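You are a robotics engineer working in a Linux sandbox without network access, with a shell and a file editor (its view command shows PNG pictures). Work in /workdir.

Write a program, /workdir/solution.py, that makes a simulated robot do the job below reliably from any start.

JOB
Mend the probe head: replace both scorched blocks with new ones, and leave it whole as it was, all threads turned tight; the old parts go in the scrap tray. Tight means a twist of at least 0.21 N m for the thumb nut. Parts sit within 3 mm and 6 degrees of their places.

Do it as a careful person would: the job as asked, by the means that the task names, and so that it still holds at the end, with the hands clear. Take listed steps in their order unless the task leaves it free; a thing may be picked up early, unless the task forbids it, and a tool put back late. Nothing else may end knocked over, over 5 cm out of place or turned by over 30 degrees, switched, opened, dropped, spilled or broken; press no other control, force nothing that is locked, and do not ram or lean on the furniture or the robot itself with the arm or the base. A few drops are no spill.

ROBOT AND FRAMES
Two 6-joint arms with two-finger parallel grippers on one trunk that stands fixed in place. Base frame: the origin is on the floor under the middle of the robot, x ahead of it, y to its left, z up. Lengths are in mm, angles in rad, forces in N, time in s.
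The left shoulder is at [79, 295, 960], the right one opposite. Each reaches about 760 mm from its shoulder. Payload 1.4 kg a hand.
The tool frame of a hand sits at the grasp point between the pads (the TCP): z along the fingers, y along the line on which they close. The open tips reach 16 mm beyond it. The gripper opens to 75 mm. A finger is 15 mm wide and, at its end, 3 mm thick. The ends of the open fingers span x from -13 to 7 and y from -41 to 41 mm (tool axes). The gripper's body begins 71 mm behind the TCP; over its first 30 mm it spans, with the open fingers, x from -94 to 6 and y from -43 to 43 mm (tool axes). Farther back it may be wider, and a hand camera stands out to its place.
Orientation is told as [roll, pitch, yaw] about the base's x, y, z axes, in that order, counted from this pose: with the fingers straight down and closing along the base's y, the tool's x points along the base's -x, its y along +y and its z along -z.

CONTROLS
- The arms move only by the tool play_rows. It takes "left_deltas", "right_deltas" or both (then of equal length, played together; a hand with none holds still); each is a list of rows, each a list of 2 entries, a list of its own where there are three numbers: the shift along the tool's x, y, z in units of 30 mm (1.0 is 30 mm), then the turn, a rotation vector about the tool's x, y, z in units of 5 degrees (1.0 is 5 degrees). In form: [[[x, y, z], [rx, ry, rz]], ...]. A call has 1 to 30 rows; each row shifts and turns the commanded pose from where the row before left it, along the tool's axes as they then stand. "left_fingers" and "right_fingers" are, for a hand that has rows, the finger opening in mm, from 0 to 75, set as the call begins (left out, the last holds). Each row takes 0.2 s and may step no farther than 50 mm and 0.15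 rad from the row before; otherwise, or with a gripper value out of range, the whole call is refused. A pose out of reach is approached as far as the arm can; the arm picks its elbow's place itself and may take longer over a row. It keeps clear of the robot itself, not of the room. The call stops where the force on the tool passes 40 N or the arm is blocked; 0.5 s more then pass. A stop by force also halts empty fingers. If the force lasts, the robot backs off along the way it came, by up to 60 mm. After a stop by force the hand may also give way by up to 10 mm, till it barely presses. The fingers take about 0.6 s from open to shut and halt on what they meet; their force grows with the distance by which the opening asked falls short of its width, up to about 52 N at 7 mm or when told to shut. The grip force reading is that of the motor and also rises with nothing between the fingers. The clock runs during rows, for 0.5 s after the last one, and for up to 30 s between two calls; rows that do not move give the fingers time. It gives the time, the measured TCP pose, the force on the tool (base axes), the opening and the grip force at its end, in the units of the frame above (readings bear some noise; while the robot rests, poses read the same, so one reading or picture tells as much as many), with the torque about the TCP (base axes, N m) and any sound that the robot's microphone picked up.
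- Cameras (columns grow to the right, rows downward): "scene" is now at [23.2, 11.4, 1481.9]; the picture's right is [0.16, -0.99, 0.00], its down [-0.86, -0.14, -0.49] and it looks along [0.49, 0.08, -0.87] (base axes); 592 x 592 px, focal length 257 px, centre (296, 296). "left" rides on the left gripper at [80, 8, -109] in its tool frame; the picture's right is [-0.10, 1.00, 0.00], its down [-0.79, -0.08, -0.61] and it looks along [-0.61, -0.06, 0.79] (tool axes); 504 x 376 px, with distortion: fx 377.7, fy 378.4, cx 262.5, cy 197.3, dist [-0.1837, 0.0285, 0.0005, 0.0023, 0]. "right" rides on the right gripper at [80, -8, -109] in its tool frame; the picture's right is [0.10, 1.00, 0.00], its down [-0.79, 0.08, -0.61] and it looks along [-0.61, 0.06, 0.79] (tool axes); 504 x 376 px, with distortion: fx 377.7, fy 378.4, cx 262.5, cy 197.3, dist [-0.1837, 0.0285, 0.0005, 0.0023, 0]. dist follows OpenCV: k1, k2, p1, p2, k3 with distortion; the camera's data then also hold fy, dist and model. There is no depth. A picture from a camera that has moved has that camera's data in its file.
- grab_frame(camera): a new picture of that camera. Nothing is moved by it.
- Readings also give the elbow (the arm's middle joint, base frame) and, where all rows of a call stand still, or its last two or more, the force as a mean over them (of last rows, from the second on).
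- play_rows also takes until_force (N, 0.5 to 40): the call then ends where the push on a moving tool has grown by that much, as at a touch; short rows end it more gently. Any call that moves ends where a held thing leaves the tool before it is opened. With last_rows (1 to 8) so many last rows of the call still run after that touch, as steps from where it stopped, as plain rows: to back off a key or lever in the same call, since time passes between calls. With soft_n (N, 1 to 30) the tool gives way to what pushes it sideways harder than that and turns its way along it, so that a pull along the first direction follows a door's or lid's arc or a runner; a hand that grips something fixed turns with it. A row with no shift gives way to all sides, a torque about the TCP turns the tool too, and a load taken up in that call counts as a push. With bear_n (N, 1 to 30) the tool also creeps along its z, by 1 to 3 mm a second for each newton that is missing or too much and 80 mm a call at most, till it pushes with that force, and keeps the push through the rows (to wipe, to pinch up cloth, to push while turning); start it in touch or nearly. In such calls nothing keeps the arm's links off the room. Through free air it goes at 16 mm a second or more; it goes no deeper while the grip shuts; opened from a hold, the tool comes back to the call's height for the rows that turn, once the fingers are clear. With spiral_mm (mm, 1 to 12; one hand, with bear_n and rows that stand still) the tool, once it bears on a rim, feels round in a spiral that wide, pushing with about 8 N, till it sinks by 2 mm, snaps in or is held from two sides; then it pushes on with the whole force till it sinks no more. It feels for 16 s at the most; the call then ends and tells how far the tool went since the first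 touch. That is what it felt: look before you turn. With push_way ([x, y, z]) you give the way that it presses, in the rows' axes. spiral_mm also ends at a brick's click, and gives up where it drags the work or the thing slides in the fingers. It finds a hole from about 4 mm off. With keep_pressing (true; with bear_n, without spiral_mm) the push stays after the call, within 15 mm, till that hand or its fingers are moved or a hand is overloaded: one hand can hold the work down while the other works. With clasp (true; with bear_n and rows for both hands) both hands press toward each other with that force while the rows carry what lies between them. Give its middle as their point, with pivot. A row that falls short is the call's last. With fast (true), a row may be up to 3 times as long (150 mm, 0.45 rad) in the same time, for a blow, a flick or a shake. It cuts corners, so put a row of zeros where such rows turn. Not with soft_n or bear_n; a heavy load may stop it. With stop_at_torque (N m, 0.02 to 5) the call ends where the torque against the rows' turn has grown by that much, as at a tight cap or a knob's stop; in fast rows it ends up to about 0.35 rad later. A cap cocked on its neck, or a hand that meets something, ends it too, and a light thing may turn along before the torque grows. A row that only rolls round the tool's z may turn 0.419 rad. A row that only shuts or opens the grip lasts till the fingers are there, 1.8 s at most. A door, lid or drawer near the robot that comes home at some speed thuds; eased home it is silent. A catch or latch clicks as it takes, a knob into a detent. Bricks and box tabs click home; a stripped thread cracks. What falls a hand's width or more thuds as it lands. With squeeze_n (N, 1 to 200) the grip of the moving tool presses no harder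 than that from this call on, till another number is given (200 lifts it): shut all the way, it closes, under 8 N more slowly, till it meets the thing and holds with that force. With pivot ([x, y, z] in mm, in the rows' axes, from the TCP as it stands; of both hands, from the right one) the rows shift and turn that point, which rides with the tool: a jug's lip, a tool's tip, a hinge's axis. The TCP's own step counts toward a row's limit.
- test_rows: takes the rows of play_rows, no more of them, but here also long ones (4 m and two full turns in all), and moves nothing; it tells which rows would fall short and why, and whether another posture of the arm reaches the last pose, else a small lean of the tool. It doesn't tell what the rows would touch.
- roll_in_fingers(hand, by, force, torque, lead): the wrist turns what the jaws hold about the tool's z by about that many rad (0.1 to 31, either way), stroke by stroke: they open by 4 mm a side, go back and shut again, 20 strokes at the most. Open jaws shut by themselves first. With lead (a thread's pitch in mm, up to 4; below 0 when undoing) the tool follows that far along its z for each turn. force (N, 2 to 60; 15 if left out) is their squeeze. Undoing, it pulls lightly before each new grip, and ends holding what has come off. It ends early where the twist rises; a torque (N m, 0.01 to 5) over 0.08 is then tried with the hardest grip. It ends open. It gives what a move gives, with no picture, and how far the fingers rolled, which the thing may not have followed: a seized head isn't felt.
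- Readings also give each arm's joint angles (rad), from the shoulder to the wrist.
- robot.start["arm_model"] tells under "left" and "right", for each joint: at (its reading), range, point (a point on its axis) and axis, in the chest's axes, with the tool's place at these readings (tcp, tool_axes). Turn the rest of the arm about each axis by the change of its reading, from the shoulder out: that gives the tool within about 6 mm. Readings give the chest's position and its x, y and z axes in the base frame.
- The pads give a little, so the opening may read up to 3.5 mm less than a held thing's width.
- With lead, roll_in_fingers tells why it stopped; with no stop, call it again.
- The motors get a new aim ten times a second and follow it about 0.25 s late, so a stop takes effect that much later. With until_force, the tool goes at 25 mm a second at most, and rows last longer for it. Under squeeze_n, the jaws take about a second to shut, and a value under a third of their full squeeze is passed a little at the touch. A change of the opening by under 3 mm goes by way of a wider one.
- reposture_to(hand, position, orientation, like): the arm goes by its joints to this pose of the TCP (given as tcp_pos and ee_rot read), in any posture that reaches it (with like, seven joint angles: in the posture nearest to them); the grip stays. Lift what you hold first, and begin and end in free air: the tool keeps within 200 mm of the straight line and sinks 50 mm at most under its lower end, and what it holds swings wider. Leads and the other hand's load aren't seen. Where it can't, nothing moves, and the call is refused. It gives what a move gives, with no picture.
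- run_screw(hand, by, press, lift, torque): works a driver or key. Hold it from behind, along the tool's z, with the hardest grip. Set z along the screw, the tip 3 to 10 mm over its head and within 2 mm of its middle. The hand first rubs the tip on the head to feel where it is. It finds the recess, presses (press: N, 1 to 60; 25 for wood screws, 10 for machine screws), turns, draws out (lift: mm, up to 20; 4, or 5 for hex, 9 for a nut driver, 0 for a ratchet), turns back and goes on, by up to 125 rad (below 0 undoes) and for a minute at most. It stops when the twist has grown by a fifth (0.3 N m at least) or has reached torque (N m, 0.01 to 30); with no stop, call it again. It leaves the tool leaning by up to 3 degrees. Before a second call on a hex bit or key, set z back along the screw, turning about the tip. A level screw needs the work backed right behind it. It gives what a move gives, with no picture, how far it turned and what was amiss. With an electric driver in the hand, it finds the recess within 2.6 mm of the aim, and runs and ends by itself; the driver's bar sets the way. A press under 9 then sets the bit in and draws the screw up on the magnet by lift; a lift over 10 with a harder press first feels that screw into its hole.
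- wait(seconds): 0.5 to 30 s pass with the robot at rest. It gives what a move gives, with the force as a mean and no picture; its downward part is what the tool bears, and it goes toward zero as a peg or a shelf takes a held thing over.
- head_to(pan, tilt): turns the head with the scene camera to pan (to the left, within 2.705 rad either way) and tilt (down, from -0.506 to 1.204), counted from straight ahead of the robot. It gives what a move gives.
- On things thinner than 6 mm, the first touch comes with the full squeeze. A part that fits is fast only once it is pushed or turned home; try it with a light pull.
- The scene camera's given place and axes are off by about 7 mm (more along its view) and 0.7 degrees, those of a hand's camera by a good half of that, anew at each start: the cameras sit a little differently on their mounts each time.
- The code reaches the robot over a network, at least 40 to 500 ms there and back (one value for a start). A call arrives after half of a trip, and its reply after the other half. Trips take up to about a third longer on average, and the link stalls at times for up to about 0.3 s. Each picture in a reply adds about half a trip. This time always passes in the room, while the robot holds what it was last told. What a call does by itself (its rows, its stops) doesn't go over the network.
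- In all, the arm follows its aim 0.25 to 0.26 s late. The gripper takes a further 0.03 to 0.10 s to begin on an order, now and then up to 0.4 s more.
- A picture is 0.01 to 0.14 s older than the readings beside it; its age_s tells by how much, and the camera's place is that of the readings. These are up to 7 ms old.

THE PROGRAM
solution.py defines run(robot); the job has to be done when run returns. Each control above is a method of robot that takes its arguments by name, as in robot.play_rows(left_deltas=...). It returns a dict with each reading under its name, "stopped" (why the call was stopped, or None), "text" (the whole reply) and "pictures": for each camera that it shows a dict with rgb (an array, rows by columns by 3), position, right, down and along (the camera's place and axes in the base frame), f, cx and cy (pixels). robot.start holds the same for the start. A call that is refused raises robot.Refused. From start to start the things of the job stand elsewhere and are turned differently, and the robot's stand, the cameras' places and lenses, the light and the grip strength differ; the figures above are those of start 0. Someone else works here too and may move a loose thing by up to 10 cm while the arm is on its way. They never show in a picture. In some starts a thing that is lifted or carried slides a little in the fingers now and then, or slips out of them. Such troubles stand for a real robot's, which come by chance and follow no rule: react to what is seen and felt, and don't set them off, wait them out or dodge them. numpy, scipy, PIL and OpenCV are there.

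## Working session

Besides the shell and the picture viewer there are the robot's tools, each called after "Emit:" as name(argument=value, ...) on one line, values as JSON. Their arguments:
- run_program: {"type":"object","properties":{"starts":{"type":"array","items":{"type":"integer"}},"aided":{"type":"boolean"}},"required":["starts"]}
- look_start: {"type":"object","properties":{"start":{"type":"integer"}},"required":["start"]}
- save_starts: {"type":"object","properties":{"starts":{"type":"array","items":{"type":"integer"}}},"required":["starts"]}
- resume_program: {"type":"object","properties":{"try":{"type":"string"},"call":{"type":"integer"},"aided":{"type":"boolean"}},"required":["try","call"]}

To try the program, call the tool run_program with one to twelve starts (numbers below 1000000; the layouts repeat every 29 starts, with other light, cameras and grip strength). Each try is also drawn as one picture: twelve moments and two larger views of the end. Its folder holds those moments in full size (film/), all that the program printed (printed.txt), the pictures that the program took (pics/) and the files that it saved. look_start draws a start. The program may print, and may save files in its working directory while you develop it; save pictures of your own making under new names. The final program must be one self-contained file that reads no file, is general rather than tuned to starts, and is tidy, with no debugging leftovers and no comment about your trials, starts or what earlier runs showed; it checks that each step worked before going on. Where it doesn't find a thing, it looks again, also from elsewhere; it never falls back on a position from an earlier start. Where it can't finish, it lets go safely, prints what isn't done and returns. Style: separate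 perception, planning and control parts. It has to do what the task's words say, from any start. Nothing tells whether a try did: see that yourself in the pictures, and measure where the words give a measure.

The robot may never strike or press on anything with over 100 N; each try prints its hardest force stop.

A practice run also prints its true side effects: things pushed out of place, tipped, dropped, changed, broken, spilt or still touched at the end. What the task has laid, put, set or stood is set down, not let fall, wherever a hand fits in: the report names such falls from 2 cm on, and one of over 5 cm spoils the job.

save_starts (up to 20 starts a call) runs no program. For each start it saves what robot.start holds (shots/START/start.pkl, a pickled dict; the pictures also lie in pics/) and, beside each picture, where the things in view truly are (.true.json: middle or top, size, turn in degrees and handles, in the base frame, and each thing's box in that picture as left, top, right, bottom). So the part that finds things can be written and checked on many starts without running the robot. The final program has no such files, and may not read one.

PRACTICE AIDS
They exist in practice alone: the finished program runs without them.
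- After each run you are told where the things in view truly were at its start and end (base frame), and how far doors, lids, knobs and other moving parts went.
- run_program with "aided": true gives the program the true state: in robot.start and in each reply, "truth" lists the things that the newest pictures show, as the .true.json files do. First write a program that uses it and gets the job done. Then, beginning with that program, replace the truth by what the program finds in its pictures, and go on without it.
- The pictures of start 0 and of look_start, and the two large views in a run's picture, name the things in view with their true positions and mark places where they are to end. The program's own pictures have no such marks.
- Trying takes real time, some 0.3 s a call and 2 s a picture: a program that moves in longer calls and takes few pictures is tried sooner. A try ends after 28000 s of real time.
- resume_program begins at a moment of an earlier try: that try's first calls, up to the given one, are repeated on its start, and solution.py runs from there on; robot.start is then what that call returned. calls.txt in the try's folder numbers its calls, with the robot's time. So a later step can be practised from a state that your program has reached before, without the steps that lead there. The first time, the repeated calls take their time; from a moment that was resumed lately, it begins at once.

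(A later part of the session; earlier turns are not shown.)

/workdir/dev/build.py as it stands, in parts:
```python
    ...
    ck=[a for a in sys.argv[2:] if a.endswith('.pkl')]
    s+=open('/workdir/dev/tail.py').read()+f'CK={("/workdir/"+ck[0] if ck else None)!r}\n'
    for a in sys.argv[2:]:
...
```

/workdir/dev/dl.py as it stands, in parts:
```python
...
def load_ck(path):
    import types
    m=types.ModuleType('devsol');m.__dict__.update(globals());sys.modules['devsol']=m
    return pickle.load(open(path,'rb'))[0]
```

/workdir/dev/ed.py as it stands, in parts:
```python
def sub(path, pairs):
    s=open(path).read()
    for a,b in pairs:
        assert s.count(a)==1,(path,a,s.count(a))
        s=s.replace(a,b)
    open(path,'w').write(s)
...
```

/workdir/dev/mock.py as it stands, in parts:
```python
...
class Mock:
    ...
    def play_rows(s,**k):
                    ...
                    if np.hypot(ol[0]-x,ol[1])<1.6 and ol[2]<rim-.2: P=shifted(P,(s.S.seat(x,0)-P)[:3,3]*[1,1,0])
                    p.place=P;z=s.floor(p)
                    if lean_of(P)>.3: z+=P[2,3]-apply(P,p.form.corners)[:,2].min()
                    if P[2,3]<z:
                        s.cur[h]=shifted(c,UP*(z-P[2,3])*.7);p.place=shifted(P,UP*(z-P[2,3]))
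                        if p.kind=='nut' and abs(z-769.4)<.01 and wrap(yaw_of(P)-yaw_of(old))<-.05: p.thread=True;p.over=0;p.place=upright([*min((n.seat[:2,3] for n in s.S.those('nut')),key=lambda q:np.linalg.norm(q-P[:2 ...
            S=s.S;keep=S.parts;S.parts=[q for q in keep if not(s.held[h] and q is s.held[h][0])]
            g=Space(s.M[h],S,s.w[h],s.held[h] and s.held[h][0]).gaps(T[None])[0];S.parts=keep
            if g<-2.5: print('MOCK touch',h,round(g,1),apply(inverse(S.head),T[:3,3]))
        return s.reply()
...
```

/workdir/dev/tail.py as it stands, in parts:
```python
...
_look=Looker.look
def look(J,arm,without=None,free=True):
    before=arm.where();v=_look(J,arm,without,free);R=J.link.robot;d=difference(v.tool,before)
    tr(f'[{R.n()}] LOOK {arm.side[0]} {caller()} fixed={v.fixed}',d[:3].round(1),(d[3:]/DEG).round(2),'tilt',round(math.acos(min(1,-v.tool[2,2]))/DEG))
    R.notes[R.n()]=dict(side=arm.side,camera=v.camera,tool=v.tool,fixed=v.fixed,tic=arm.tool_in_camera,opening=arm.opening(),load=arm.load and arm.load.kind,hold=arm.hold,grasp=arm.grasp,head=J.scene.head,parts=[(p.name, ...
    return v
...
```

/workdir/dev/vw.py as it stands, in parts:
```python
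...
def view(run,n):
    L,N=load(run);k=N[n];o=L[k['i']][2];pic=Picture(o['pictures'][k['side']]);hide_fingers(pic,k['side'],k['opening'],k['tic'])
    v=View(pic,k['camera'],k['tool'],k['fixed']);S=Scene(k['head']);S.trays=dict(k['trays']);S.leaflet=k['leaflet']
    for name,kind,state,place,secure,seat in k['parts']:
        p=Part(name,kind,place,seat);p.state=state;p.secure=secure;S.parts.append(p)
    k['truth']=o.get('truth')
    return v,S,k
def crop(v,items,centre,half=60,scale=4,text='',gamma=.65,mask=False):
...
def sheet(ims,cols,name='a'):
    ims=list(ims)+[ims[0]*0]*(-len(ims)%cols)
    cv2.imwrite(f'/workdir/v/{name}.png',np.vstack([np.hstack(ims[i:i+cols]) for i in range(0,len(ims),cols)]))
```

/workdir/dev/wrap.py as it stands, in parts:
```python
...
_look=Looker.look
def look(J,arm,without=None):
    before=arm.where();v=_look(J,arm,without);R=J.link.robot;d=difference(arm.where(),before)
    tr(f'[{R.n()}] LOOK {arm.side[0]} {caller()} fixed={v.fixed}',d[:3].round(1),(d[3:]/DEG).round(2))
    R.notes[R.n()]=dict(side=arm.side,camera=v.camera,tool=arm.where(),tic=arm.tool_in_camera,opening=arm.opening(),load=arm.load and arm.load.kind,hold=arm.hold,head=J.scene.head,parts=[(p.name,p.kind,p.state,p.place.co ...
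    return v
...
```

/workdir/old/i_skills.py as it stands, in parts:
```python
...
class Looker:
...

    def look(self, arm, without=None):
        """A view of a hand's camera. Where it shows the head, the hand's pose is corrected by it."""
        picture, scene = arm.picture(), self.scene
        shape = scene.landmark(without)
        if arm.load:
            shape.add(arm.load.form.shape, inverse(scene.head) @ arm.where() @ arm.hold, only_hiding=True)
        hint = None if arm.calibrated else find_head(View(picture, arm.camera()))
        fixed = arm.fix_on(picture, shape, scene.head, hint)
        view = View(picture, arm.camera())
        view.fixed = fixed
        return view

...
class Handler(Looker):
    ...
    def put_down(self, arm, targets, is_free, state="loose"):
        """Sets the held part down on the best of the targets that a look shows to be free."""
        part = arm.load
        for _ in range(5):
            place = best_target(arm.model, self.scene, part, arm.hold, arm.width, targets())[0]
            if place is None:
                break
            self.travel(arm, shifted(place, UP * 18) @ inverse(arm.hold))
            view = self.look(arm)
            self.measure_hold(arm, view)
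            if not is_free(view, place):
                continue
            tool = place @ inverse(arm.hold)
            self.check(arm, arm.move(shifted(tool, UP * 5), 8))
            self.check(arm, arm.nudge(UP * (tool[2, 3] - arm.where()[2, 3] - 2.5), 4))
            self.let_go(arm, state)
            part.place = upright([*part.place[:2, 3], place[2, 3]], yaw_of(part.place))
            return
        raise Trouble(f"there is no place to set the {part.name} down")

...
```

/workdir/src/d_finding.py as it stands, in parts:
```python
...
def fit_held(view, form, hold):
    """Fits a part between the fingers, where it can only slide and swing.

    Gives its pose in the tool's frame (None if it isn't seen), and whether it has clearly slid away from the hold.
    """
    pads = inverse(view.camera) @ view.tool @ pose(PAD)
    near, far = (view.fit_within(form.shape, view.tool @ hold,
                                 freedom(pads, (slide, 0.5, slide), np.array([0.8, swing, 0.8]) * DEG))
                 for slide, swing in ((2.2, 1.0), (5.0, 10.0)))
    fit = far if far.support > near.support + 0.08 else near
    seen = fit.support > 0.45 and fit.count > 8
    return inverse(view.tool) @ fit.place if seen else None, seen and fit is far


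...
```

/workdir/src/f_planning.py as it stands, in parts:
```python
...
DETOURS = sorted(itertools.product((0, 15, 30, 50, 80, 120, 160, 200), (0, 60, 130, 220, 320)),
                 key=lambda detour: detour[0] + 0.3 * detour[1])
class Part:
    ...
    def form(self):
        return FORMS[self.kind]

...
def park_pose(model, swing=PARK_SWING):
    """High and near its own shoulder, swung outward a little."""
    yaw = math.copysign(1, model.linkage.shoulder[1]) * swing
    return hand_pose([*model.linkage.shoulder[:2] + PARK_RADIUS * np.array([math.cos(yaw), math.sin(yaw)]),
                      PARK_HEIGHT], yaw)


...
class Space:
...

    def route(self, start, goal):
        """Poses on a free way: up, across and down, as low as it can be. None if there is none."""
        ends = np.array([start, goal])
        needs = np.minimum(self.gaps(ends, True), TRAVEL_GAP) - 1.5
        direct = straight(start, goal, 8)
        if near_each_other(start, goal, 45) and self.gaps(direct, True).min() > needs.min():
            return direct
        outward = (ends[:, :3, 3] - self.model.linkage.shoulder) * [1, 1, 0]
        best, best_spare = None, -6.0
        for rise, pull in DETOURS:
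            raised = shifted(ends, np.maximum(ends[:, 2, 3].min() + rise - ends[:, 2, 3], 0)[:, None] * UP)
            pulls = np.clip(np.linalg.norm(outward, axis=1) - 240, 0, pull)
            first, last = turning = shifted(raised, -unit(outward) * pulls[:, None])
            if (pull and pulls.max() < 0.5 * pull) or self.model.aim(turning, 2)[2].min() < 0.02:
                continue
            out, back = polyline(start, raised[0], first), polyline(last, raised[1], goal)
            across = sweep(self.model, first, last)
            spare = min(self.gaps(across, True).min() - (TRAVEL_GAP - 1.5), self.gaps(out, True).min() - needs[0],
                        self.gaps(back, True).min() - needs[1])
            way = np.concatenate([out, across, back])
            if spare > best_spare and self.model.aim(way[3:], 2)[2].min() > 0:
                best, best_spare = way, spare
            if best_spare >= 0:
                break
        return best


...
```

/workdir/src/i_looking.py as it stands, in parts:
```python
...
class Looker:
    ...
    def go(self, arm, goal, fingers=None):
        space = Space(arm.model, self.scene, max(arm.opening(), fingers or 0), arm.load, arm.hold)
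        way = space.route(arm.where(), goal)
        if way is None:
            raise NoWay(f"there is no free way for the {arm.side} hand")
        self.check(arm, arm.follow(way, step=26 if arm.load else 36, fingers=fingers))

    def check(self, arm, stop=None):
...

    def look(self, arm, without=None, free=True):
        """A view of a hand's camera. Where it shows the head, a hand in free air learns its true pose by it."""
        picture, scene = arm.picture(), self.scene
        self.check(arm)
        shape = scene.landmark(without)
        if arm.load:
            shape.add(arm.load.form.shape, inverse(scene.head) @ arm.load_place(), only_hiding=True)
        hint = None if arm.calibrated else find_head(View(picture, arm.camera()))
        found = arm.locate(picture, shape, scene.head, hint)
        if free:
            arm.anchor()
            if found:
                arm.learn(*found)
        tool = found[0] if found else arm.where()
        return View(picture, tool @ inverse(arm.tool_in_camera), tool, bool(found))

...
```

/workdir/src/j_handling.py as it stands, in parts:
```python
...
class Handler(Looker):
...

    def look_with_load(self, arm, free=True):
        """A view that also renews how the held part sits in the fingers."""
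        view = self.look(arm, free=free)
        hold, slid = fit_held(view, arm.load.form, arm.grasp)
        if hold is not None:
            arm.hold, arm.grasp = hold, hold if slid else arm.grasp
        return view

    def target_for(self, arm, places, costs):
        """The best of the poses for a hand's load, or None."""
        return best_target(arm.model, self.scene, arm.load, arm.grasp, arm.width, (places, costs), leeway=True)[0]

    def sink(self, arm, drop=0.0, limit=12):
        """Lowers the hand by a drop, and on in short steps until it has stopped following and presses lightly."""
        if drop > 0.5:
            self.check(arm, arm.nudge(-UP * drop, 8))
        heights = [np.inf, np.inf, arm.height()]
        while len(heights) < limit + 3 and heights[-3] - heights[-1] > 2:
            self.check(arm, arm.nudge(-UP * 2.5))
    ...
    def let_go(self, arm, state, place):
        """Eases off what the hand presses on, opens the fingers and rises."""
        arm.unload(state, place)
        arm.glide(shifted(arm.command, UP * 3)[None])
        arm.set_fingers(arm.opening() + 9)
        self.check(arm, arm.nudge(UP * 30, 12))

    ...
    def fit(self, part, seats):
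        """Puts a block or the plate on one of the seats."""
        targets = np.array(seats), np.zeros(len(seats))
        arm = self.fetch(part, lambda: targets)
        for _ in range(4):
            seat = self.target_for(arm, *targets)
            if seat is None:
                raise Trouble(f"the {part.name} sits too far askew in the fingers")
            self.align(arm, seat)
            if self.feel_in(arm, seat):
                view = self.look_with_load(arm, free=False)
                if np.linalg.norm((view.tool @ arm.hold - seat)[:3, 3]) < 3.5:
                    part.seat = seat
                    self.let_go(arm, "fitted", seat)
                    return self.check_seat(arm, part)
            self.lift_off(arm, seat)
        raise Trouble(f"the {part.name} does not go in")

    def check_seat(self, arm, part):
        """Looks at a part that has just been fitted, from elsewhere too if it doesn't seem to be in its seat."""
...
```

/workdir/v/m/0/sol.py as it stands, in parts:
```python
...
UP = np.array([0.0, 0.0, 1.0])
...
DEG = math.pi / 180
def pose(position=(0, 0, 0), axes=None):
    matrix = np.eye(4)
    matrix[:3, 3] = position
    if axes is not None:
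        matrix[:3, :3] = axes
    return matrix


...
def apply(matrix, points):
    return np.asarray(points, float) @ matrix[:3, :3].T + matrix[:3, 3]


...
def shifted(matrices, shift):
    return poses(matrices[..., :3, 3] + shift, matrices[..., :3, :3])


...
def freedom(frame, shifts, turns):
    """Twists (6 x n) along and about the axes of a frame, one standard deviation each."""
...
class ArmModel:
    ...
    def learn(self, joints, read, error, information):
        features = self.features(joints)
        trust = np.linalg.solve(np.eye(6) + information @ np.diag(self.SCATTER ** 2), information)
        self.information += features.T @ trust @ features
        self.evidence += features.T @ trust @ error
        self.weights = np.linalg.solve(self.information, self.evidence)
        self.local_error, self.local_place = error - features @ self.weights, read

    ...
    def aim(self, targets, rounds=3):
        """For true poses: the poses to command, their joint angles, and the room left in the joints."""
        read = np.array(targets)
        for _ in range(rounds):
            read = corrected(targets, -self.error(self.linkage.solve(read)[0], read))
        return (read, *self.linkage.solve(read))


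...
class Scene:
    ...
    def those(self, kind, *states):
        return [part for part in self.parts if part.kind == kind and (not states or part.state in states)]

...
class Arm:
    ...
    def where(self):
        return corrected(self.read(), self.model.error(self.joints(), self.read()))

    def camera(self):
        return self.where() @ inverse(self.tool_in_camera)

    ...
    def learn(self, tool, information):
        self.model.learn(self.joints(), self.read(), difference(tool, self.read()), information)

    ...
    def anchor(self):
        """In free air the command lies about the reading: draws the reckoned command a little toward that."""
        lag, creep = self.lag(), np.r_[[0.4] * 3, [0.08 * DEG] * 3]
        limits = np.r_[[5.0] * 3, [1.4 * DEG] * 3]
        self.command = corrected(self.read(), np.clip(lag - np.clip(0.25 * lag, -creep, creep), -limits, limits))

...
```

```bash
cd /workdir && PYTHONPATH=dev python - <<'EOF'
from ed import *
sub('src/d_finding.py',[
('''    fit = far if far.support > near.support + 0.08 else near
''','''    slide = np.linalg.norm(apply(far.place, form.middle) - apply(view.tool @ hold, form.middle))
    fit = far if far.support > near.support + 0.08 and slide < 12 else near
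'''),
('''                                 freedom(pads, (slide, 0.5, slide), np.array([0.8, swing, 0.8]) * DEG))
                 for slide, swing in ((2.2, 1.0), (5.0, 10.0)))
''','''                                 freedom(pads, (shift, 0.5, shift), np.array([0.8, swing, 0.8]) * DEG))
                 for shift, swing in ((2.2, 1.0), (5.0, 10.0)))
'''),
])
sub('src/j_handling.py',[
('''                view = self.look_with_load(arm, free=False)
                if np.linalg.norm((view.tool @ arm.hold - seat)[:3, 3]) < 3.5:
                    part.seat = seat
                    self.let_go(arm, "fitted", seat)
                    return self.check_seat(arm, part)
''','''                part.seat = seat
                self.let_go(arm, "fitted", seat)
                return self.check_seat(arm, part)
'''),
('def look_with_load(self, arm, free=True):','def look_with_load(self, arm):'),
('view = self.look(arm, free=free)','view = self.look(arm)'),
])
sub('src/i_looking.py',[
('def look(self, arm, without=None, free=True):','def look(self, arm, without=None):'),
('''        """A view of a hand's camera. Where it shows the head, a hand in free air learns its true pose by it."""''',
 '''        """A view of the camera of a hand in free air. Where it shows the head, the hand learns its true pose by it."""'''),
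('''        if free:
            arm.anchor()
            if found:
                arm.learn(*found)
''','''        arm.anchor()
        if found:
            arm.learn(*found)
'''),
('''        way = space.route(arm.where(), goal)
        if way is None:
''','''        way = space.route(arm.where(), goal)
        if way is None:
            way = space.route_by(arm.where(), park_pose(arm.model), goal)
        if way is None:
'''),
])
sub('dev/tail.py',[('def look(J,arm,without=None,free=True):','def look(J,arm,without=None):'),('_look(J,arm,without,free)','_look(J,arm,without)')])
sub('src/f_planning.py',[
('''        best, best_spare = None, -6.0
        for rise, pull in DETOURS:
            raised = shifted(ends, np.maximum(ends[:, 2, 3].min() + rise - ends[:, 2, 3], 0)[:, None] * UP)
''','''        best, best_spare, headroom = None, -6.0, [self.headroom(end) for end in ends]
        for rise, pull in DETOURS:
            raised = shifted(ends, np.clip(ends[:, 2, 3].min() + rise - ends[:, 2, 3], 0, headroom)[:, None] * UP)
'''),
('''    def route(self, start, goal):''','''    def headroom(self, tool):
        """How far the joints let the hand rise straight up from a pose."""
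        room = self.model.aim(shifted(np.tile(tool, (40, 1, 1)), np.outer(np.arange(1, 41) * 5.0, UP)), 2)[2]
        return 5.0 * np.cumprod(room > 0.025).sum()

    def route(self, start, goal):'''),
('''                break
        return best

''','''                break
        return best

    def route_by(self, start, middle, goal):
        legs = [self.route(start, middle), self.route(middle, goal)]
        return None if any(leg is None for leg in legs) else np.concatenate(legs)

'''),
])
sub('dev/mock.py',[("if g<-2.5: print","if g<-4.5: print")])
EOF
python dev/build.py dev && cd dev && rm -rf ../v/m && (python mock.py 5 6 7 25 2 23 > ../v/m1.txt 2>&1 & python mock.py 17 19 21 8 10 14 > ../v/m2.txt 2>&1; wait; cat ../v/m1.txt ../v/m2.txt | grep -v "^cpu\|^END" | cut -c1-220)
```

```text
START 5
The probe head is mended.
   nutA [-94   0  41] T0.42 | nutB [94  0 41] T0.42 | plate [ 0  0 33] | b0 RED | b1 [-19   0   8] | b2 RED | b3 [57  0  8] | spare [-57   0   8] | spare [19  0  8]
START 6
The probe head is mended.
   nutA [-94   0  41] T0.42 | nutB [94  0 41] T0.46 | plate [ 0  0 33] | b0 RED | b1 [-19   0   8] | b2 RED | b3 [57  0  8] | spare [19  0  8] | spare [-57   0   8]
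START 7
The probe head is mended.
   nutA [-94   0  41] T0.42 | nutB [94  0 41] T0.42 | plate [ 0  0 33] | b0 RED | b1 [-19   0   8] | b2 RED | b3 [57  0  8] | spare [-57   0   8] | spare [19  0  8]
START 25
The probe head is mended.
   nutA [-94   0  41] T0.42 | nutB [94  0 41] T0.42 | plate [ 0  0 33] | b0 RED | b1 [-19   0   8] | b2 RED | b3 [57  0  8] | spare [-57   0   8] | spare [19  0  8]
START 2
The probe head is mended.
   nutA [-94   0  41] T0.42 | nutB [94  0 41] T0.42 | plate [ 0  0 33] | b0 RED | b1 [-19   0   8] | b2 RED | b3 [57  0  8] | spare [19  0  8] | spare [-57   0   8]
START 23
MOCK touch right -5.6 [282.04 118.78  12.14]
MOCK touch right -8.0 [281.96 118.71   9.66]
MOCK touch right -5.1 [282.06 118.79  12.64]
MOCK touch right -5.1 [282.06 118.79  12.64]
The probe head is mended.
   nutA [-94   0  41] T0.42 | nutB [94  0 41] T0.42 | plate [ 0  0 33] | b0 RED | b1 [-19   0   8] | b2 RED | b3 [57  0  8] | spare [-57   0   8] | spare [19  0  8]
START 17
MOCK touch right -4.8 [   0.48 -131.63   12.78]
The probe head is mended.
   nutA [-94   0  41] T0.42 | nutB [94  0 41] T0.42 | plate [ 0  0 33] | b0 RED | b1 [-19   0   8] | b2 RED | b3 [57  0  8] | spare [-57   0   8] | spare [19  0  8]
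START 19
The probe head is mended.
   nutA [-94   0  41] T0.42 | nutB [94  0 41] T0.42 | plate [ 0  0 33] | b0 RED | b1 [-19   0   8] | b2 RED | b3 [57  0  8] | spare [19  0  8] | spare [-57   0   8]
START 21
The probe head is mended.
   nutA [-94   0  41] T0.42 | nutB [94  0 41] T0.46 | plate [ 0  0 33] | b0 RED | b1 [-19   0   8] | b2 RED | b3 [57  0  8] | spare [-57   0   8] | spare [19  0  8]
START 8
The probe head is mended.
   nutA [-94   0  41] T0.42 | nutB [94  0 41] T0.42 | plate [ 0  0 33] | b0 RED | b1 [-19   0   8] | b2 RED | b3 [57  0  8] | spare [19  0  8] | spare [-57   0   8]
START 10
The probe head is mended.
   nutA [-94   0  41] T0.42 | nutB [94  0 41] T0.42 | plate [ 0  0 33] | b0 RED | b1 [-19   0   8] | b2 RED | b3 [57  0  8] | spare [-57   0   8] | spare [19  0  8]
START 14
The probe head is mended.
   nutA [-94   0  41] T0.42 | nutB [94  0 41] T0.42 | plate [ 0  0 33] | b0 RED | b1 [-19   0   8] | b2 RED | b3 [57  0  8] | spare [-57   0   8] | spare [19  0  8]
```

```bash
cd /workdir && grep -n -B8 -A6 "tcp \[ *28[12]\.[0-9] *118" v/m/23/trace.txt | sed -E 's/\[ +/[/g; s/ +/ /g; s/lag.*Tz//' | cut -c1-150 | head -50
```

```text
259-[252] t=394 r nudge<let_go<fit<fit_spare n=4 tcp [17.4 0.1 66.4]  0 w 31.6 
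260-[254] LOOK r check_seat<fit<fit_spare<traced fixed=True [0. 0. -0.] [-0.04 -0.01 -0.02] tilt 0
261- seat rise -0.3
262-STEP put the guard plate back from call 254 t 394.7
263-[255] t=399 r travel<pick<fetch<fit n=16 f=64 tcp [283.9 120. 54.8]  0 w 64.0 
264-[257] LOOK r make_sure_of<pick<fetch<fit fixed=False [0. 0. 0.] [0. 0. 0.] tilt 0
265- see guard plate True [-0.9 1. 0. ] -0.0 dz -2.7
266-[258] t=401 r move<take<pick<fetch n=3 f=64 tcp [282.9 119.1 27.5]  0 w 64.0 
267:[259] t=402 r nudge<take<pick<fetch n=3 tcp [282.6 118.8 18.5]  0 w 64.0 
268:[260] t=403 r set_fingers<take<pick<fetch n=1 f=0 tcp [282.6 118.8 18.5]  0 w 51.0 
269-[261] t=405 r nudge<take<pick<fetch n=4 tcp [283.2 119.3 36.3]  0 w 51.0 load [284.5 119.3 17.8] 
270-[262] t=409 r travel<align<fit<traced n=17 tcp [-1.3 -0. 83.5]  0 w 51.0 load [-0. -0. 65.] 
271-[264] LOOK r look_with_load<align<fit<traced fixed=True [0.2 -0.2 -0.2] [0.02 0.02 0.01] tilt 0
272- hold (array([0. , 0. , 0.1]), array([-0., -0., -0.])) 
273-[265] t=411 r nudge<align<fit<traced n=2 tcp [-1.3 -0.1 75.8]  0 w 51.0 load [0. -0.1 57.2] 
274-[267] LOOK r look_with_load<align<fit<traced fixed=True [-0.1 -0.1 -0. ] [-0.01 -0.02 -0.01] tilt 0
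```

Emit:
run_program(starts=[2,16,34,52], aided=true)

```text
start 2: the program ran to its end; ended at 650 s after 360 calls; force stops 0; side effects: none; picture: runs/017_start2/film.png
truly, at the start (base frame, mm): guard plate middle [500.0, -50.0, 757.0], turned -90.0 degrees; probe block middle [477.0, -320.0, 743.0], turned 7.0 degrees; probe block middle [541.0, -312.0, 743.0], turned 13.0 degrees; probe block middle [500.0, -107.0, 747.0], turned -90.0 degrees; thumb nut middle [500.0, 44.0, 769.0], turned -90.0 degrees; thumb nut middle [500.0, -144.0, 769.0], turned -90.0 degrees; scorched block middle [500.0, 7.0, 747.0], turned -90.0 degrees; scorched block middle [500.0, -69.0, 747.0], turned -90.0 degrees; scrap tray top [562.0, 153.0, 724.0], turned -100.0 degrees; scrap tray middle [562.0, 153.0, 735.0], turned -100.0 degrees; green spares tray middle [509.0, -316.0, 728.0], turned -83.0 degrees; fuse carton middle [430.0, 435.0, 728.0], turned -95.0 degrees; screw carton middle [530.0, 438.0, 728.0], turned -87.0 degrees
truly, at the end (base frame, mm): guard plate middle [500.0, -50.0, 757.0], turned -90.0 degrees; probe block middle [500.0, -69.0, 747.0], turned 90.0 degrees; probe block middle [500.0, -31.0, 747.0], turned -90.0 degrees; probe block middle [500.0, 7.0, 747.0], turned 90.0 degrees; probe block middle [500.0, -107.0, 747.0], turned -90.0 degrees; thumb nut middle [420.0, 111.0, 728.0], turned -9.0 degrees; thumb nut middle [500.0, -144.0, 769.0], turned 64.0 degrees; scorched block middle [538.0, 170.0, 743.0], turned -100.0 degrees; scorched block middle [588.0, 133.0, 743.0], turned -41.0 degrees; scrap tray top [562.0, 153.0, 724.0], turned -100.0 degrees; fuse carton middle [430.0, 435.0, 728.0], turned -95.0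 degrees; green spares tray middle [509.0, -316.0, 728.0], turned -83.0 degrees; screw carton middle [530.0, 438.0, 728.0], turned -87.0 degrees; mailer right inner wall middle [490.0, 546.0, 721.0], turned to 0.0 degrees (shut 90.0, open 0.0)
truly, parts that move: mailer right front ear turns from 90 (shut) to 0 (open) degrees: -0 at the start, -0 to -0 on the way, -0 at the end; mailer right inner wall turns from 90 (shut) to 0 (open) degrees: 0 at the start, 0 to 0 on the way, 0 at the end
Could not unscrew the left thumb nut: the left thumb nut slipped out of the fingers.
Could not stand the left thumb nut on the bench: no hand can take the left thumb nut.
Could not stand the left thumb nut on the bench: no hand can take the left thumb nut.
Could not stand the left thumb nut on the bench: no hand can take the left thumb nut.
Could not stand the left thumb nut on the bench: no hand can take the left thumb nut.
Could not stand the left thumb nut on the bench: no hand can take the left thumb nut.
Could not screw the left thumb nut on tight: no hand can take the left thumb nut to its place.
Could not screw the left thumb nut on tight: no hand can take the left thumb nut to its place.
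Could not screw the left thumb nut on tight: no hand can take the left thumb nut to its place.
Could not screw the left thumb nut on tight: no hand can take the left thumb nut to its place.
Could not screw the left thumb nut on tight: no hand can take the left thumb nut to its place.
Not done: the left thumb nut tight.

start 16: the program ran to its end; ended at 893 s after 516 calls; force stops 0; side effects: none; picture: runs/017_start16/film.png
truly, at the start (base frame, mm): guard plate middle [460.0, -35.0, 757.0], turned -45.0 degrees; probe block middle [722.0, -171.0, 743.0], turned 82.0 degrees; probe block middle [446.0, -22.0, 747.0], turned -45.0 degrees; probe block middle [704.0, -100.0, 743.0], turned 88.0 degrees; probe block middle [500.0, -76.0, 747.0], turned -45.0 degrees; thumb nut middle [393.0, 31.0, 769.0], turned -45.0 degrees; thumb nut middle [526.0, -102.0, 769.0], turned -45.0 degrees; scorched block middle [419.0, 5.0, 747.0], turned -45.0 degrees; scorched block middle [473.0, -49.0, 747.0], turned -45.0 degrees; scrap tray top [269.0, 124.0, 724.0], turned -47.0 degrees; scrap tray middle [269.0, 124.0, 735.0], turned -47.0 degrees; leaflet middle [497.0, 197.0, 853.0], turned -51.0 degrees; green spares tray middle [699.0, -132.0, 728.0], turned -8.0 degrees
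truly, at the end (base frame, mm): guard plate middle [459.0, -35.0, 757.0], turned -45.0 degrees; probe block middle [473.0, -49.0, 747.0], turned 135.0 degrees; probe block middle [446.0, -22.0, 747.0], turned -45.0 degrees; probe block middle [419.0, 5.0, 747.0], turned -45.0 degrees; probe block middle [500.0, -76.0, 747.0], turned -45.0 degrees; thumb nut middle [393.0, 31.0, 769.0], turned 149.0 degrees; thumb nut middle [526.0, -102.0, 769.0], turned -98.0 degrees; scorched block middle [291.0, 141.0, 743.0], turned -33.0 degrees; scorched block middle [256.0, 94.0, 743.0], turned -33.0 degrees; scrap tray top [269.0, 124.0, 724.0], turned -47.0 degrees; scrap tray middle [269.0, 124.0, 735.0], turned -47.0 degrees; leaflet middle [498.0, 199.0, 853.0], turned -51.0 degrees; mailer right lid wing middle [100.0, 573.0, 721.0], turned to 0.0 degrees (shut 90.0, open 0.0); mailer right front ear middle [-88.0, 368.0, 721.0], turned to -0.0 degrees (shut 90.0, open 0.0); mailer back wall middle [-47.0, 589.0, 721.0], turned to -0.0 degrees (shut 90.0, open 0.0)
truly, parts that move: mailer right lid wing turns from 90 (shut) to 0 (open) degrees: 0 at the start, 0 to 0 on the way, 0 at the end; mailer right front ear turns from 90 (shut) to 0 (open) degrees: -0 at the start, -0 to -0 on the way, -0 at the end; mailer back wall turns from 90 (shut) to 0 (open) degrees: -0 at the start, -0 to -0 on the way, -0 at the end; mailer right inner wall turns from 90 (shut) to 0 (open) degrees: 0 at the start, 0 to 0 on the way, 0 at the end; mailer right outer wall turns from 90 (shut) to 0 (open) degrees: 0 at the start, 0 to 0 on the way, 0 at the end; mailer right wall top turns from 90 (shut) to 0 (open) degrees: 0 at the start, 0 to 0 on the way, 0 at the end; mailer right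 back ear turns from 90 (shut) to 0 (open) degrees: 0 at the start, 0 to 0 on the way, 0 at the end
Could not fit the spare block 1: the fingers closed to 36 mm, which is not the spare block 1.
Could not fit the spare block 1: the fingers closed to 35 mm, which is not the spare block 1.
Could not fit the spare block 1: no grip on the spare block 1 could be settled on.
The probe head is mended.

start 34: the program ran to its end; ended at 970 s after 528 calls; force stops 0; side effects: none; picture: runs/017_start34/film.png
truly, at the start (base frame, mm): guard plate middle [424.0, 0.0, 757.0], turned -45.0 degrees; probe block middle [628.0, -179.0, 743.0], turned 32.0 degrees; probe block middle [411.0, 13.0, 747.0], turned -45.0 degrees; probe block middle [682.0, -145.0, 743.0], turned 38.0 degrees; probe block middle [465.0, -40.0, 747.0], turned -45.0 degrees; thumb nut middle [358.0, 66.0, 769.0], turned -45.0 degrees; thumb nut middle [491.0, -67.0, 769.0], turned -45.0 degrees; scorched block middle [384.0, 40.0, 747.0], turned -45.0 degrees; scorched block middle [438.0, -14.0, 747.0], turned -45.0 degrees; scrap tray top [198.0, 121.0, 724.0], turned -44.0 degrees; scrap tray middle [198.0, 121.0, 735.0], turned -44.0 degrees; leaflet middle [663.0, 160.0, 853.0], turned -35.0 degrees
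truly, at the end (base frame, mm): guard plate middle [424.0, -1.0, 757.0], turned -45.0 degrees; probe block middle [384.0, 40.0, 747.0], turned 135.0 degrees; probe block middle [411.0, 13.0, 747.0], turned -45.0 degrees; probe block middle [438.0, -14.0, 747.0], turned 135.0 degrees; probe block middle [465.0, -40.0, 747.0], turned -45.0 degrees; thumb nut middle [358.0, 66.0, 769.0], turned -28.0 degrees; thumb nut middle [491.0, -67.0, 769.0], turned 145.0 degrees; scorched block middle [231.0, 137.0, 743.0], turned 91.0 degrees; scorched block middle [202.0, 98.0, 743.0], turned -29.0 degrees; scrap tray top [198.0, 121.0, 724.0], turned -44.0 degrees; scrap tray middle [198.0, 121.0, 735.0], turned -44.0 degrees; mailer right back ear middle [7.0, 533.0, 721.0], turned to 0.0 degrees (shut 90.0, open 0.0); mailer right outer wall middle [-53.0, 463.0, 721.0], turned to 0.0 degrees (shut 90.0, open 0.0); mailer right lid wing middle [64.0, 608.0, 721.0], turned to 0.0 degrees (shut 90.0, open 0.0); mailer right front ear middle [-123.0, 404.0, 721.0], turned to -0.0 degrees (shut 90.0, open 0.0)
truly, parts that move: mailer right back ear turns from 90 (shut) to 0 (open) degrees: 0 at the start, 0 to 0 on the way, 0 at the end; mailer right outer wall turns from 90 (shut) to 0 (open) degrees: 0 at the start, 0 to 0 on the way, 0 at the end; mailer right lid wing turns from 90 (shut) to 0 (open) degrees: 0 at the start, 0 to 0 on the way, 0 at the end; mailer right front ear turns from 90 (shut) to 0 (open) degrees: -0 at the start, -0 to -0 on the way, -0 at the end; mailer right inner wall turns from 90 (shut) to 0 (open) degrees: 0 at the start, 0 to 0 on the way, 0 at the end; mailer right wall top turns from 90 (shut) to 0 (open) degrees: 0 at the start, 0 to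 0 on the way, 0 at the end
Could not scrap the block from socket 3: there is no place to set the block from socket 3 down.
Could not scrap the block from socket 3: there is no place to set the block from socket 3 down.
The probe head is mended.

start 52: the program ran to its end; ended at 593 s after 349 calls; force stops 0; side effects: none; picture: runs/017_start52/film.png
truly, at the start (base frame, mm): guard plate middle [300.0, -300.0, 757.0], turned -90.0 degrees; probe block middle [239.0, -489.0, 743.0], turned -11.0 degrees; probe block middle [300.0, -281.0, 747.0], turned -90.0 degrees; probe block middle [297.0, -471.0, 743.0], turned 3.0 degrees; probe block middle [300.0, -357.0, 747.0], turned -90.0 degrees; thumb nut middle [300.0, -206.0, 769.0], turned -90.0 degrees; thumb nut middle [300.0, -394.0, 769.0], turned -90.0 degrees; scorched block middle [300.0, -243.0, 747.0], turned -90.0 degrees; scorched block middle [300.0, -319.0, 747.0], turned -90.0 degrees; scrap tray top [263.0, -48.0, 724.0], turned -79.0 degrees; scrap tray middle [263.0, -48.0, 735.0], turned -79.0 degrees; green spares tray middle [271.0, -495.0, 728.0], turned -101.0 degrees; fuse carton middle [230.0, 185.0, 728.0], turned -95.0 degrees; screw carton middle [330.0, 188.0, 728.0], turned -87.0 degrees; leaflet middle [545.0, -338.0, 853.0], turned -76.0 degrees; mailer right inner wall middle [290.0, 296.0, 721.0], turned to 0.0 degrees (shut 90.0, open 0.0)
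truly, at the end (base frame, mm): guard plate middle [300.0, -300.0, 757.0], turned -90.0 degrees; probe block middle [300.0, -243.0, 747.0], turned -90.0 degrees; probe block middle [300.0, -281.0, 747.0], turned -90.0 degrees; probe block middle [300.0, -319.0, 747.0], turned -90.0 degrees; probe block middle [300.0, -357.0, 747.0], turned -90.0 degrees; thumb nut middle [427.0, -357.0, 728.0], turned 35.0 degrees; thumb nut middle [300.0, -394.0, 769.0], turned 53.0 degrees; scorched block middle [233.0, -38.0, 743.0], turned -109.0 degrees; scorched block middle [293.0, -54.0, 743.0], turned -109.0 degrees; scrap tray top [263.0, -48.0, 724.0], turned -79.0 degrees; mailer right front ear middle [198.0, 373.0, 721.0], turned to -0.0 degrees (shut 90.0, open 0.0); mailer right wall top middle [290.0, 330.0, 721.0], turned to 0.0 degrees (shut 90.0, open 0.0); mailer right outer wall middle [290.0, 365.0, 721.0], turned to 0.0 degrees (shut 90.0, open 0.0); mailer right inner wall middle [290.0, 296.0, 721.0], turned to 0.0 degrees (shut 90.0, open 0.0); fuse carton middle [230.0, 185.0, 728.0], turned -95.0 degrees; green spares tray middle [271.0, -495.0, 728.0], turned -101.0 degrees
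truly, parts that move: mailer right inner wall turns from 90 (shut) to 0 (open) degrees: 0 at the start, 0 to 0 on the way, 0 at the end; mailer right front ear turns from 90 (shut) to 0 (open) degrees: -0 at the start, -0 to -0 on the way, -0 at the end; mailer right wall top turns from 90 (shut) to 0 (open) degrees: 0 at the start, 0 to 0 on the way, 0 at the end; mailer right outer wall turns from 90 (shut) to 0 (open) degrees: 0 at the start, 0 to 0 on the way, 0 at the end; mailer front wall turns from 90 (shut) to 0 (open) degrees: 0 at the start, 0 to 0 on the way, 0 at the end; mailer right back ear turns from 90 (shut) to 0 (open) degrees: 0 at the start, 0 to 0 on the way, 0 at the end
Could not unscrew the left thumb nut: the left thumb nut slipped out of the fingers.
Could not stand the left thumb nut on the bench: no hand can take the left thumb nut.
Could not stand the left thumb nut on the bench: no hand can take the left thumb nut.
Could not stand the left thumb nut on the bench: no hand can take the left thumb nut.
Could not stand the left thumb nut on the bench: no hand can take the left thumb nut.
Could not stand the left thumb nut on the bench: no hand can take the left thumb nut.
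Could not screw the left thumb nut on tight: no hand can take the left thumb nut to its place.
Could not screw the left thumb nut on tight: no hand can take the left thumb nut to its place.
Could not screw the left thumb nut on tight: no hand can take the left thumb nut to its place.
Could not screw the left thumb nut on tight: no hand can take the left thumb nut to its place.
Could not screw the left thumb nut on tight: no hand can take the left thumb nut to its place.
Not done: the left thumb nut tight.
```

```bash
cd /workdir; for s in 2 52; do n=$(grep -n "TROUBLE" runs/017_start$s/trace.txt | head -1 | cut -d: -f1); dev/tv 017_start$s $((n-14)) $((n+26)) | cut -c1-170; echo; done
```

```text
[49] l comes_up<unscrew tcp [-91 -1.8 72.1] lag [-0.2 -0.1 11.5] [0.1 -0.3 0.4] F [-2 2 -14] Tz -0.06 w 27.2 
[50] l comes_up<unscrew tcp [-90.8 -1.9 69.6] lag [-0.1 0.1 2] [0.2 -0.2 0.4] F [1 0 0] Tz -0.05 w 27.2 
[51] l swing<swing_back f=41 tcp [-97.5 1.5 71] lag [0.5 -0.4 0.7] [0 -0.1 0.1] F [3 -2 -1] Tz 0.0 w 41.1 
[52] l swing<stroke f=20 tcp [-90.9 -1.9 72.1] lag [-0.1 0 0.2] [0.1 -0.3 0.4] F [-6 5 1] Tz -0.03 w 26.9 
[53] l comes_up<unscrew tcp [-90.9 -2.2 73.3] lag [0.2 0 4.5] [0.1 -0.3 0.4] F [-6 4 -8] Tz -0.05 w 26.9 
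[54] l comes_up<unscrew tcp [-90.7 -1.9 72.3] lag [-0.1 0.2 0] [0.1 -0.3 0.3] F [0 1 2] Tz -0.03 w 26.9 
[55] l swing<swing_back f=41 tcp [-96.9 1.9 72.6] lag [0.1 0.2 -0.3] [0 -0.2 -0.1] F [-4 2 0] Tz 0.02 w 41.1 
[57] LOOK l see_nut<unscrew fixed=True [0 -0.6 0.3] [-0.01 -0.19 -0.02] tilt 15
 rise 7.3 reckoned 7.5
[58] l swing<stroke f=20 tcp [-91.1 -1.9 72.6] lag [-0.1 -0.2 0.3] [0.2 -0.1 0.7] F [-4 3 0] Tz -0.01 w 26.9 
[59] l comes_up<unscrew tcp [-91.2 -2.3 76.1] lag [0.3 -0.3 2.3] [0.1 -0.3 0.5] F [-1 0 -1] Tz 0.01 w 26.9 
[60] l comes_up<unscrew tcp [-90.7 -2.6 81.3] lag [0.7 0.2 3.6] [0.1 -0.4 0.5] F [0 2 -2] Tz -0.03 w 26.9 
[61] l set_fingers<unscrew f=0 tcp [-90.6 -2.5 81.4] lag [0.6 0.3 3.5] [0.1 -0.4 0.5] F [0 0 -1] Tz -0.02 w 26.9 load [-93.6 -0.8 57.9] 
[62] l travel<put_down tcp [-145.6 -88.5 66.6] lag [0 0 0] [0 0 0] F [-2 1 0] Tz 0.01 w 0.0 load [-146.6 -87.2 42.9] stopped in row 12 (left hand): the held 
TROUBLE the left thumb nut slipped out of the fingers
STEP find the left thumb nut from call 62 t 145.6
[63] l travel<views_of f=75 tcp [-136.4 -93.4 140] lag [0.7 0.7 3.1] [-0.5 0.1 0.4] F [1 0 -1] Tz -0.03 w 74.8 
[65] LOOK l views_of<views_round<search fixed=True [0.6 -1 2.3] [-0.09 -0.19 -0.11] tilt 11
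 tray red [2.9 -0.3] -0.2
 rise None reckoned 8.3
 sighting left thumb nut (array([-161.3, -80.3, 17]), 180)
[66] l travel<views_of f=75 tcp [-161.9 -86.6 66.5] lag [0.8 0.9 -0.2] [0.1 -0.1 -0.6] F [-2 1 0] Tz 0.03 w 74.8 
[68] LOOK l views_of<search fixed=True [-0.2 1.1 1.1] [-0.15 0.09 0.21] tilt 0
 tray red [-0.6 1] 0.5
 rise None reckoned 8.3
 sighting left thumb nut (array([-161.7, -81 , 17]), 180)
STEP stand the left thumb nut on the bench from call 68 t 154.5
TROUBLE no hand can take the left thumb nut
STEP stand the left thumb nut on the bench from call 68 t 154.5
TROUBLE no hand can take the left thumb nut
STEP stand the left thumb nut on the bench from call 68 t 154.5
TROUBLE no hand can take the left thumb nut
STEP stand the left thumb nut on the bench from call 68 t 154.5
TROUBLE no hand can take the left thumb nut
STEP stand the left thumb nut on the bench from call 68 t 154.5
TROUBLE no hand can take the left thumb nut
STEP unscrew the right thumb nut from call 68 t 154.5
[69] l park<travel tcp [-376.7 -294.6 269.1] lag [-0.1 1.2 0.9] [-0.3 0.1 0] F [1 -1 0] Tz 0.03 w 74.8 
[70] r travel<calibrate f=75 tcp [16.3 4.2 187] lag [0.3 -0.4 0.3] [0.7 0.5 -0.5] F [-4 -1 0] Tz 0.02 w 75.1 
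[72] LOOK r calibrate<ready_strokes<unscrew fixed=True [1.2 6.3 -3.8] [-2.71 1.23 1.12] tilt 22
[73] r travel<calibrate f=75 tcp [2.7 0.4 126.8] lag [1.9 0.3 2.3] [-0.1 -0.5 0.2] F [3 2 0] Tz -0.02 w 75.1 

[48] r comes_up<unscrew tcp [-93.5 -0.6 71.9] lag [0.5 -0.5 4.4] [0.1 0.1 0.5] F [3 0 -15] Tz -0.03 w 28.8 
[49] r comes_up<unscrew tcp [-93.4 -0.4 71] lag [0.3 -0.4 -0.2] [0.1 0.2 0.5] F [2 0 -1] Tz -0.06 w 28.8 
[50] r swing<swing_back f=41 tcp [-94.9 0.4 70.7] lag [-0.3 0.1 0.1] [-0.2 -0.1 0.1] F [2 0 -1] Tz 0.01 w 40.8 
[51] r swing<stroke f=20 tcp [-92.8 0.5 71.4] lag [-0.6 0.2 0] [0.2 0 1.3] F [-1 2 -1] Tz -0.02 w 28.8 
[52] r comes_up<unscrew tcp [-93.1 0 72.3] lag [-0.1 -0.1 4.6] [0.1 0 1] F [1 0 -13] Tz -0.08 w 28.8 
[53] r comes_up<unscrew tcp [-93.5 0 71.5] lag [-0.1 -0.5 -0.1] [0.1 0 0.8] F [2 1 1] Tz -0.03 w 28.8 
[54] r swing<swing_back f=41 tcp [-96 -0.6 71.1] lag [0.7 -1 0.4] [0.1 -0.1 -0.2] F [2 0 0] Tz 0.04 w 40.8 
[56] LOOK r see_nut<unscrew fixed=True [0.3 -0.2 -0.2] [0.03 -0.01 -0.3] tilt 0
 rise 7.6 reckoned 7.5
[57] r swing<stroke f=20 tcp [-92.7 -0.2 71.8] lag [0.1 0.3 0.2] [0.1 0.1 0.6] F [-1 0 0] Tz 0.01 w 28.8 
[58] r comes_up<unscrew tcp [-93.2 -0.3 75.9] lag [0.1 -0.2 1.6] [0.1 0 0.4] F [0 0 -2] Tz -0.01 w 28.8 
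[59] r comes_up<unscrew tcp [-93.4 -0.4 83.3] lag [0.2 -0.4 0.7] [0 0.1 0.4] F [1 0 -2] Tz 0.02 w 28.8 
[60] r set_fingers<unscrew f=0 tcp [-93.4 -0.3 83.3] lag [0.1 -0.4 0.7] [0 0.1 0.4] F [0 0 -2] Tz -0.01 w 28.8 load [-94.8 -0.2 60.5] 
[61] r travel<put_down tcp [102.6 106.4 83.8] lag [0 0 0] [0 0 0] F [0 0 -1] Tz 0.01 w 0.0 load [101.1 106.4 61] stopped in row 12 (right hand): the held
TROUBLE the left thumb nut slipped out of the fingers
STEP find the left thumb nut from call 61 t 133.6
[62] r travel<views_of f=75 tcp [110.4 106.7 141.8] lag [-0.3 -1.7 1.3] [-0.3 -0.2 0] F [0 0 -2] Tz 0.0 w 75.0 
[64] LOOK r views_of<views_round<search fixed=True [-2.3 -1.7 0.8] [-0.03 0.01 0.01] tilt 12
 tray green [1.2 -1.2] -0.2
 rise None reckoned 8.3
 sighting left thumb nut (array([57 , 127.4, 17]), 180)
[65] r travel<views_of f=75 tcp [62.8 109.3 65.1] lag [0.5 1.1 -1.3] [0.4 -0.1 -0.2] F [-2 0 0] Tz 0.01 w 75.0 
[67] LOOK r views_of<search fixed=False [0.1 0 0] [0 0 0] tilt 12
 sighting left thumb nut (array([57.7, 127.5, 17]), 180)
STEP stand the left thumb nut on the bench from call 67 t 141.4
TROUBLE no hand can take the left thumb nut
STEP stand the left thumb nut on the bench from call 67 t 141.4
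TROUBLE no hand can take the left thumb nut
STEP stand the left thumb nut on the bench from call 67 t 141.4
TROUBLE no hand can take the left thumb nut
STEP stand the left thumb nut on the bench from call 67 t 141.4
TROUBLE no hand can take the left thumb nut
STEP stand the left thumb nut on the bench from call 67 t 141.4
TROUBLE no hand can take the left thumb nut
STEP unscrew the right thumb nut from call 67 t 141.4
[68] r travel<straddle f=41 tcp [95 1.2 86.6] lag [-1.9 0.2 1.5] [-0.2 0.2 0.6] F [2 0 -2] Tz -0.01 w 41.0 
[70] LOOK r see_nut<straddle<unscrew fixed=True [0.6 0.1 -0.6] [0.23 0.53 0.01] tilt 1
 rise 0.5 reckoned 0.0
[71] r travel<straddle f=41 tcp [92.1 -0.5 89.9] lag [-0.3 -1.2 -1.8] [-0.1 0.3 -0.2] F [0 0 1] Tz -0.03 w 41.0 
[73] LOOK r see_nut<straddle<unscrew fixed=True [-1.2 0.3 0.3] [-0.09 -0.11 0.14] tilt 0
 rise 0.0 reckoned 0.0
```

```bash
cd /workdir && cat > dev/b_tmp.py <<'EOF'
from vw import *
ims=[]
for run,ns in(('017_start2',(65,68)),('017_start52',(64,67))):
    for n in ns:
        v,S,k=view(run,n)
        T=[t for t in k['truth'] if t['name']=='thumb nut' and t['centre'][2]<750];print(run,n,T)
        J=load_ck(f'/workdir/runs/{run}/ck_{ns[1]}.pkl');p=J.scene.those('nut')[0]
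        ims.append(crop(v,[],p.place[:3,3],50,4,f'{run} {n}'))
sheet(ims,4)
EOF
cd dev; python b_tmp.py
```

```text
017_start2 65 [{'name': 'thumb nut', 'centre': [420.0, 111.0, 728.0], 'size': [30.0, 30.0, 17.0], 'yaw': -9.0, 'tilt': 180, 'foot_top_z': [720.0, 737.0]}]
017_start2 68 [{'name': 'thumb nut', 'centre': [420.0, 111.0, 728.0], 'size': [30.0, 30.0, 17.0], 'yaw': -9.0, 'tilt': 180, 'foot_top_z': [720.0, 737.0]}]
017_start52 64 [{'name': 'thumb nut', 'centre': [427.0, -357.0, 728.0], 'size': [30.0, 30.0, 17.0], 'yaw': 35.0, 'tilt': 180, 'foot_top_z': [720.0, 737.0]}]
017_start52 67 [{'name': 'thumb nut', 'centre': [427.0, -357.0, 728.0], 'size': [30.0, 30.0, 17.0], 'yaw': 35.0, 'tilt': 180, 'foot_top_z': [720.0, 737.0]}]
```

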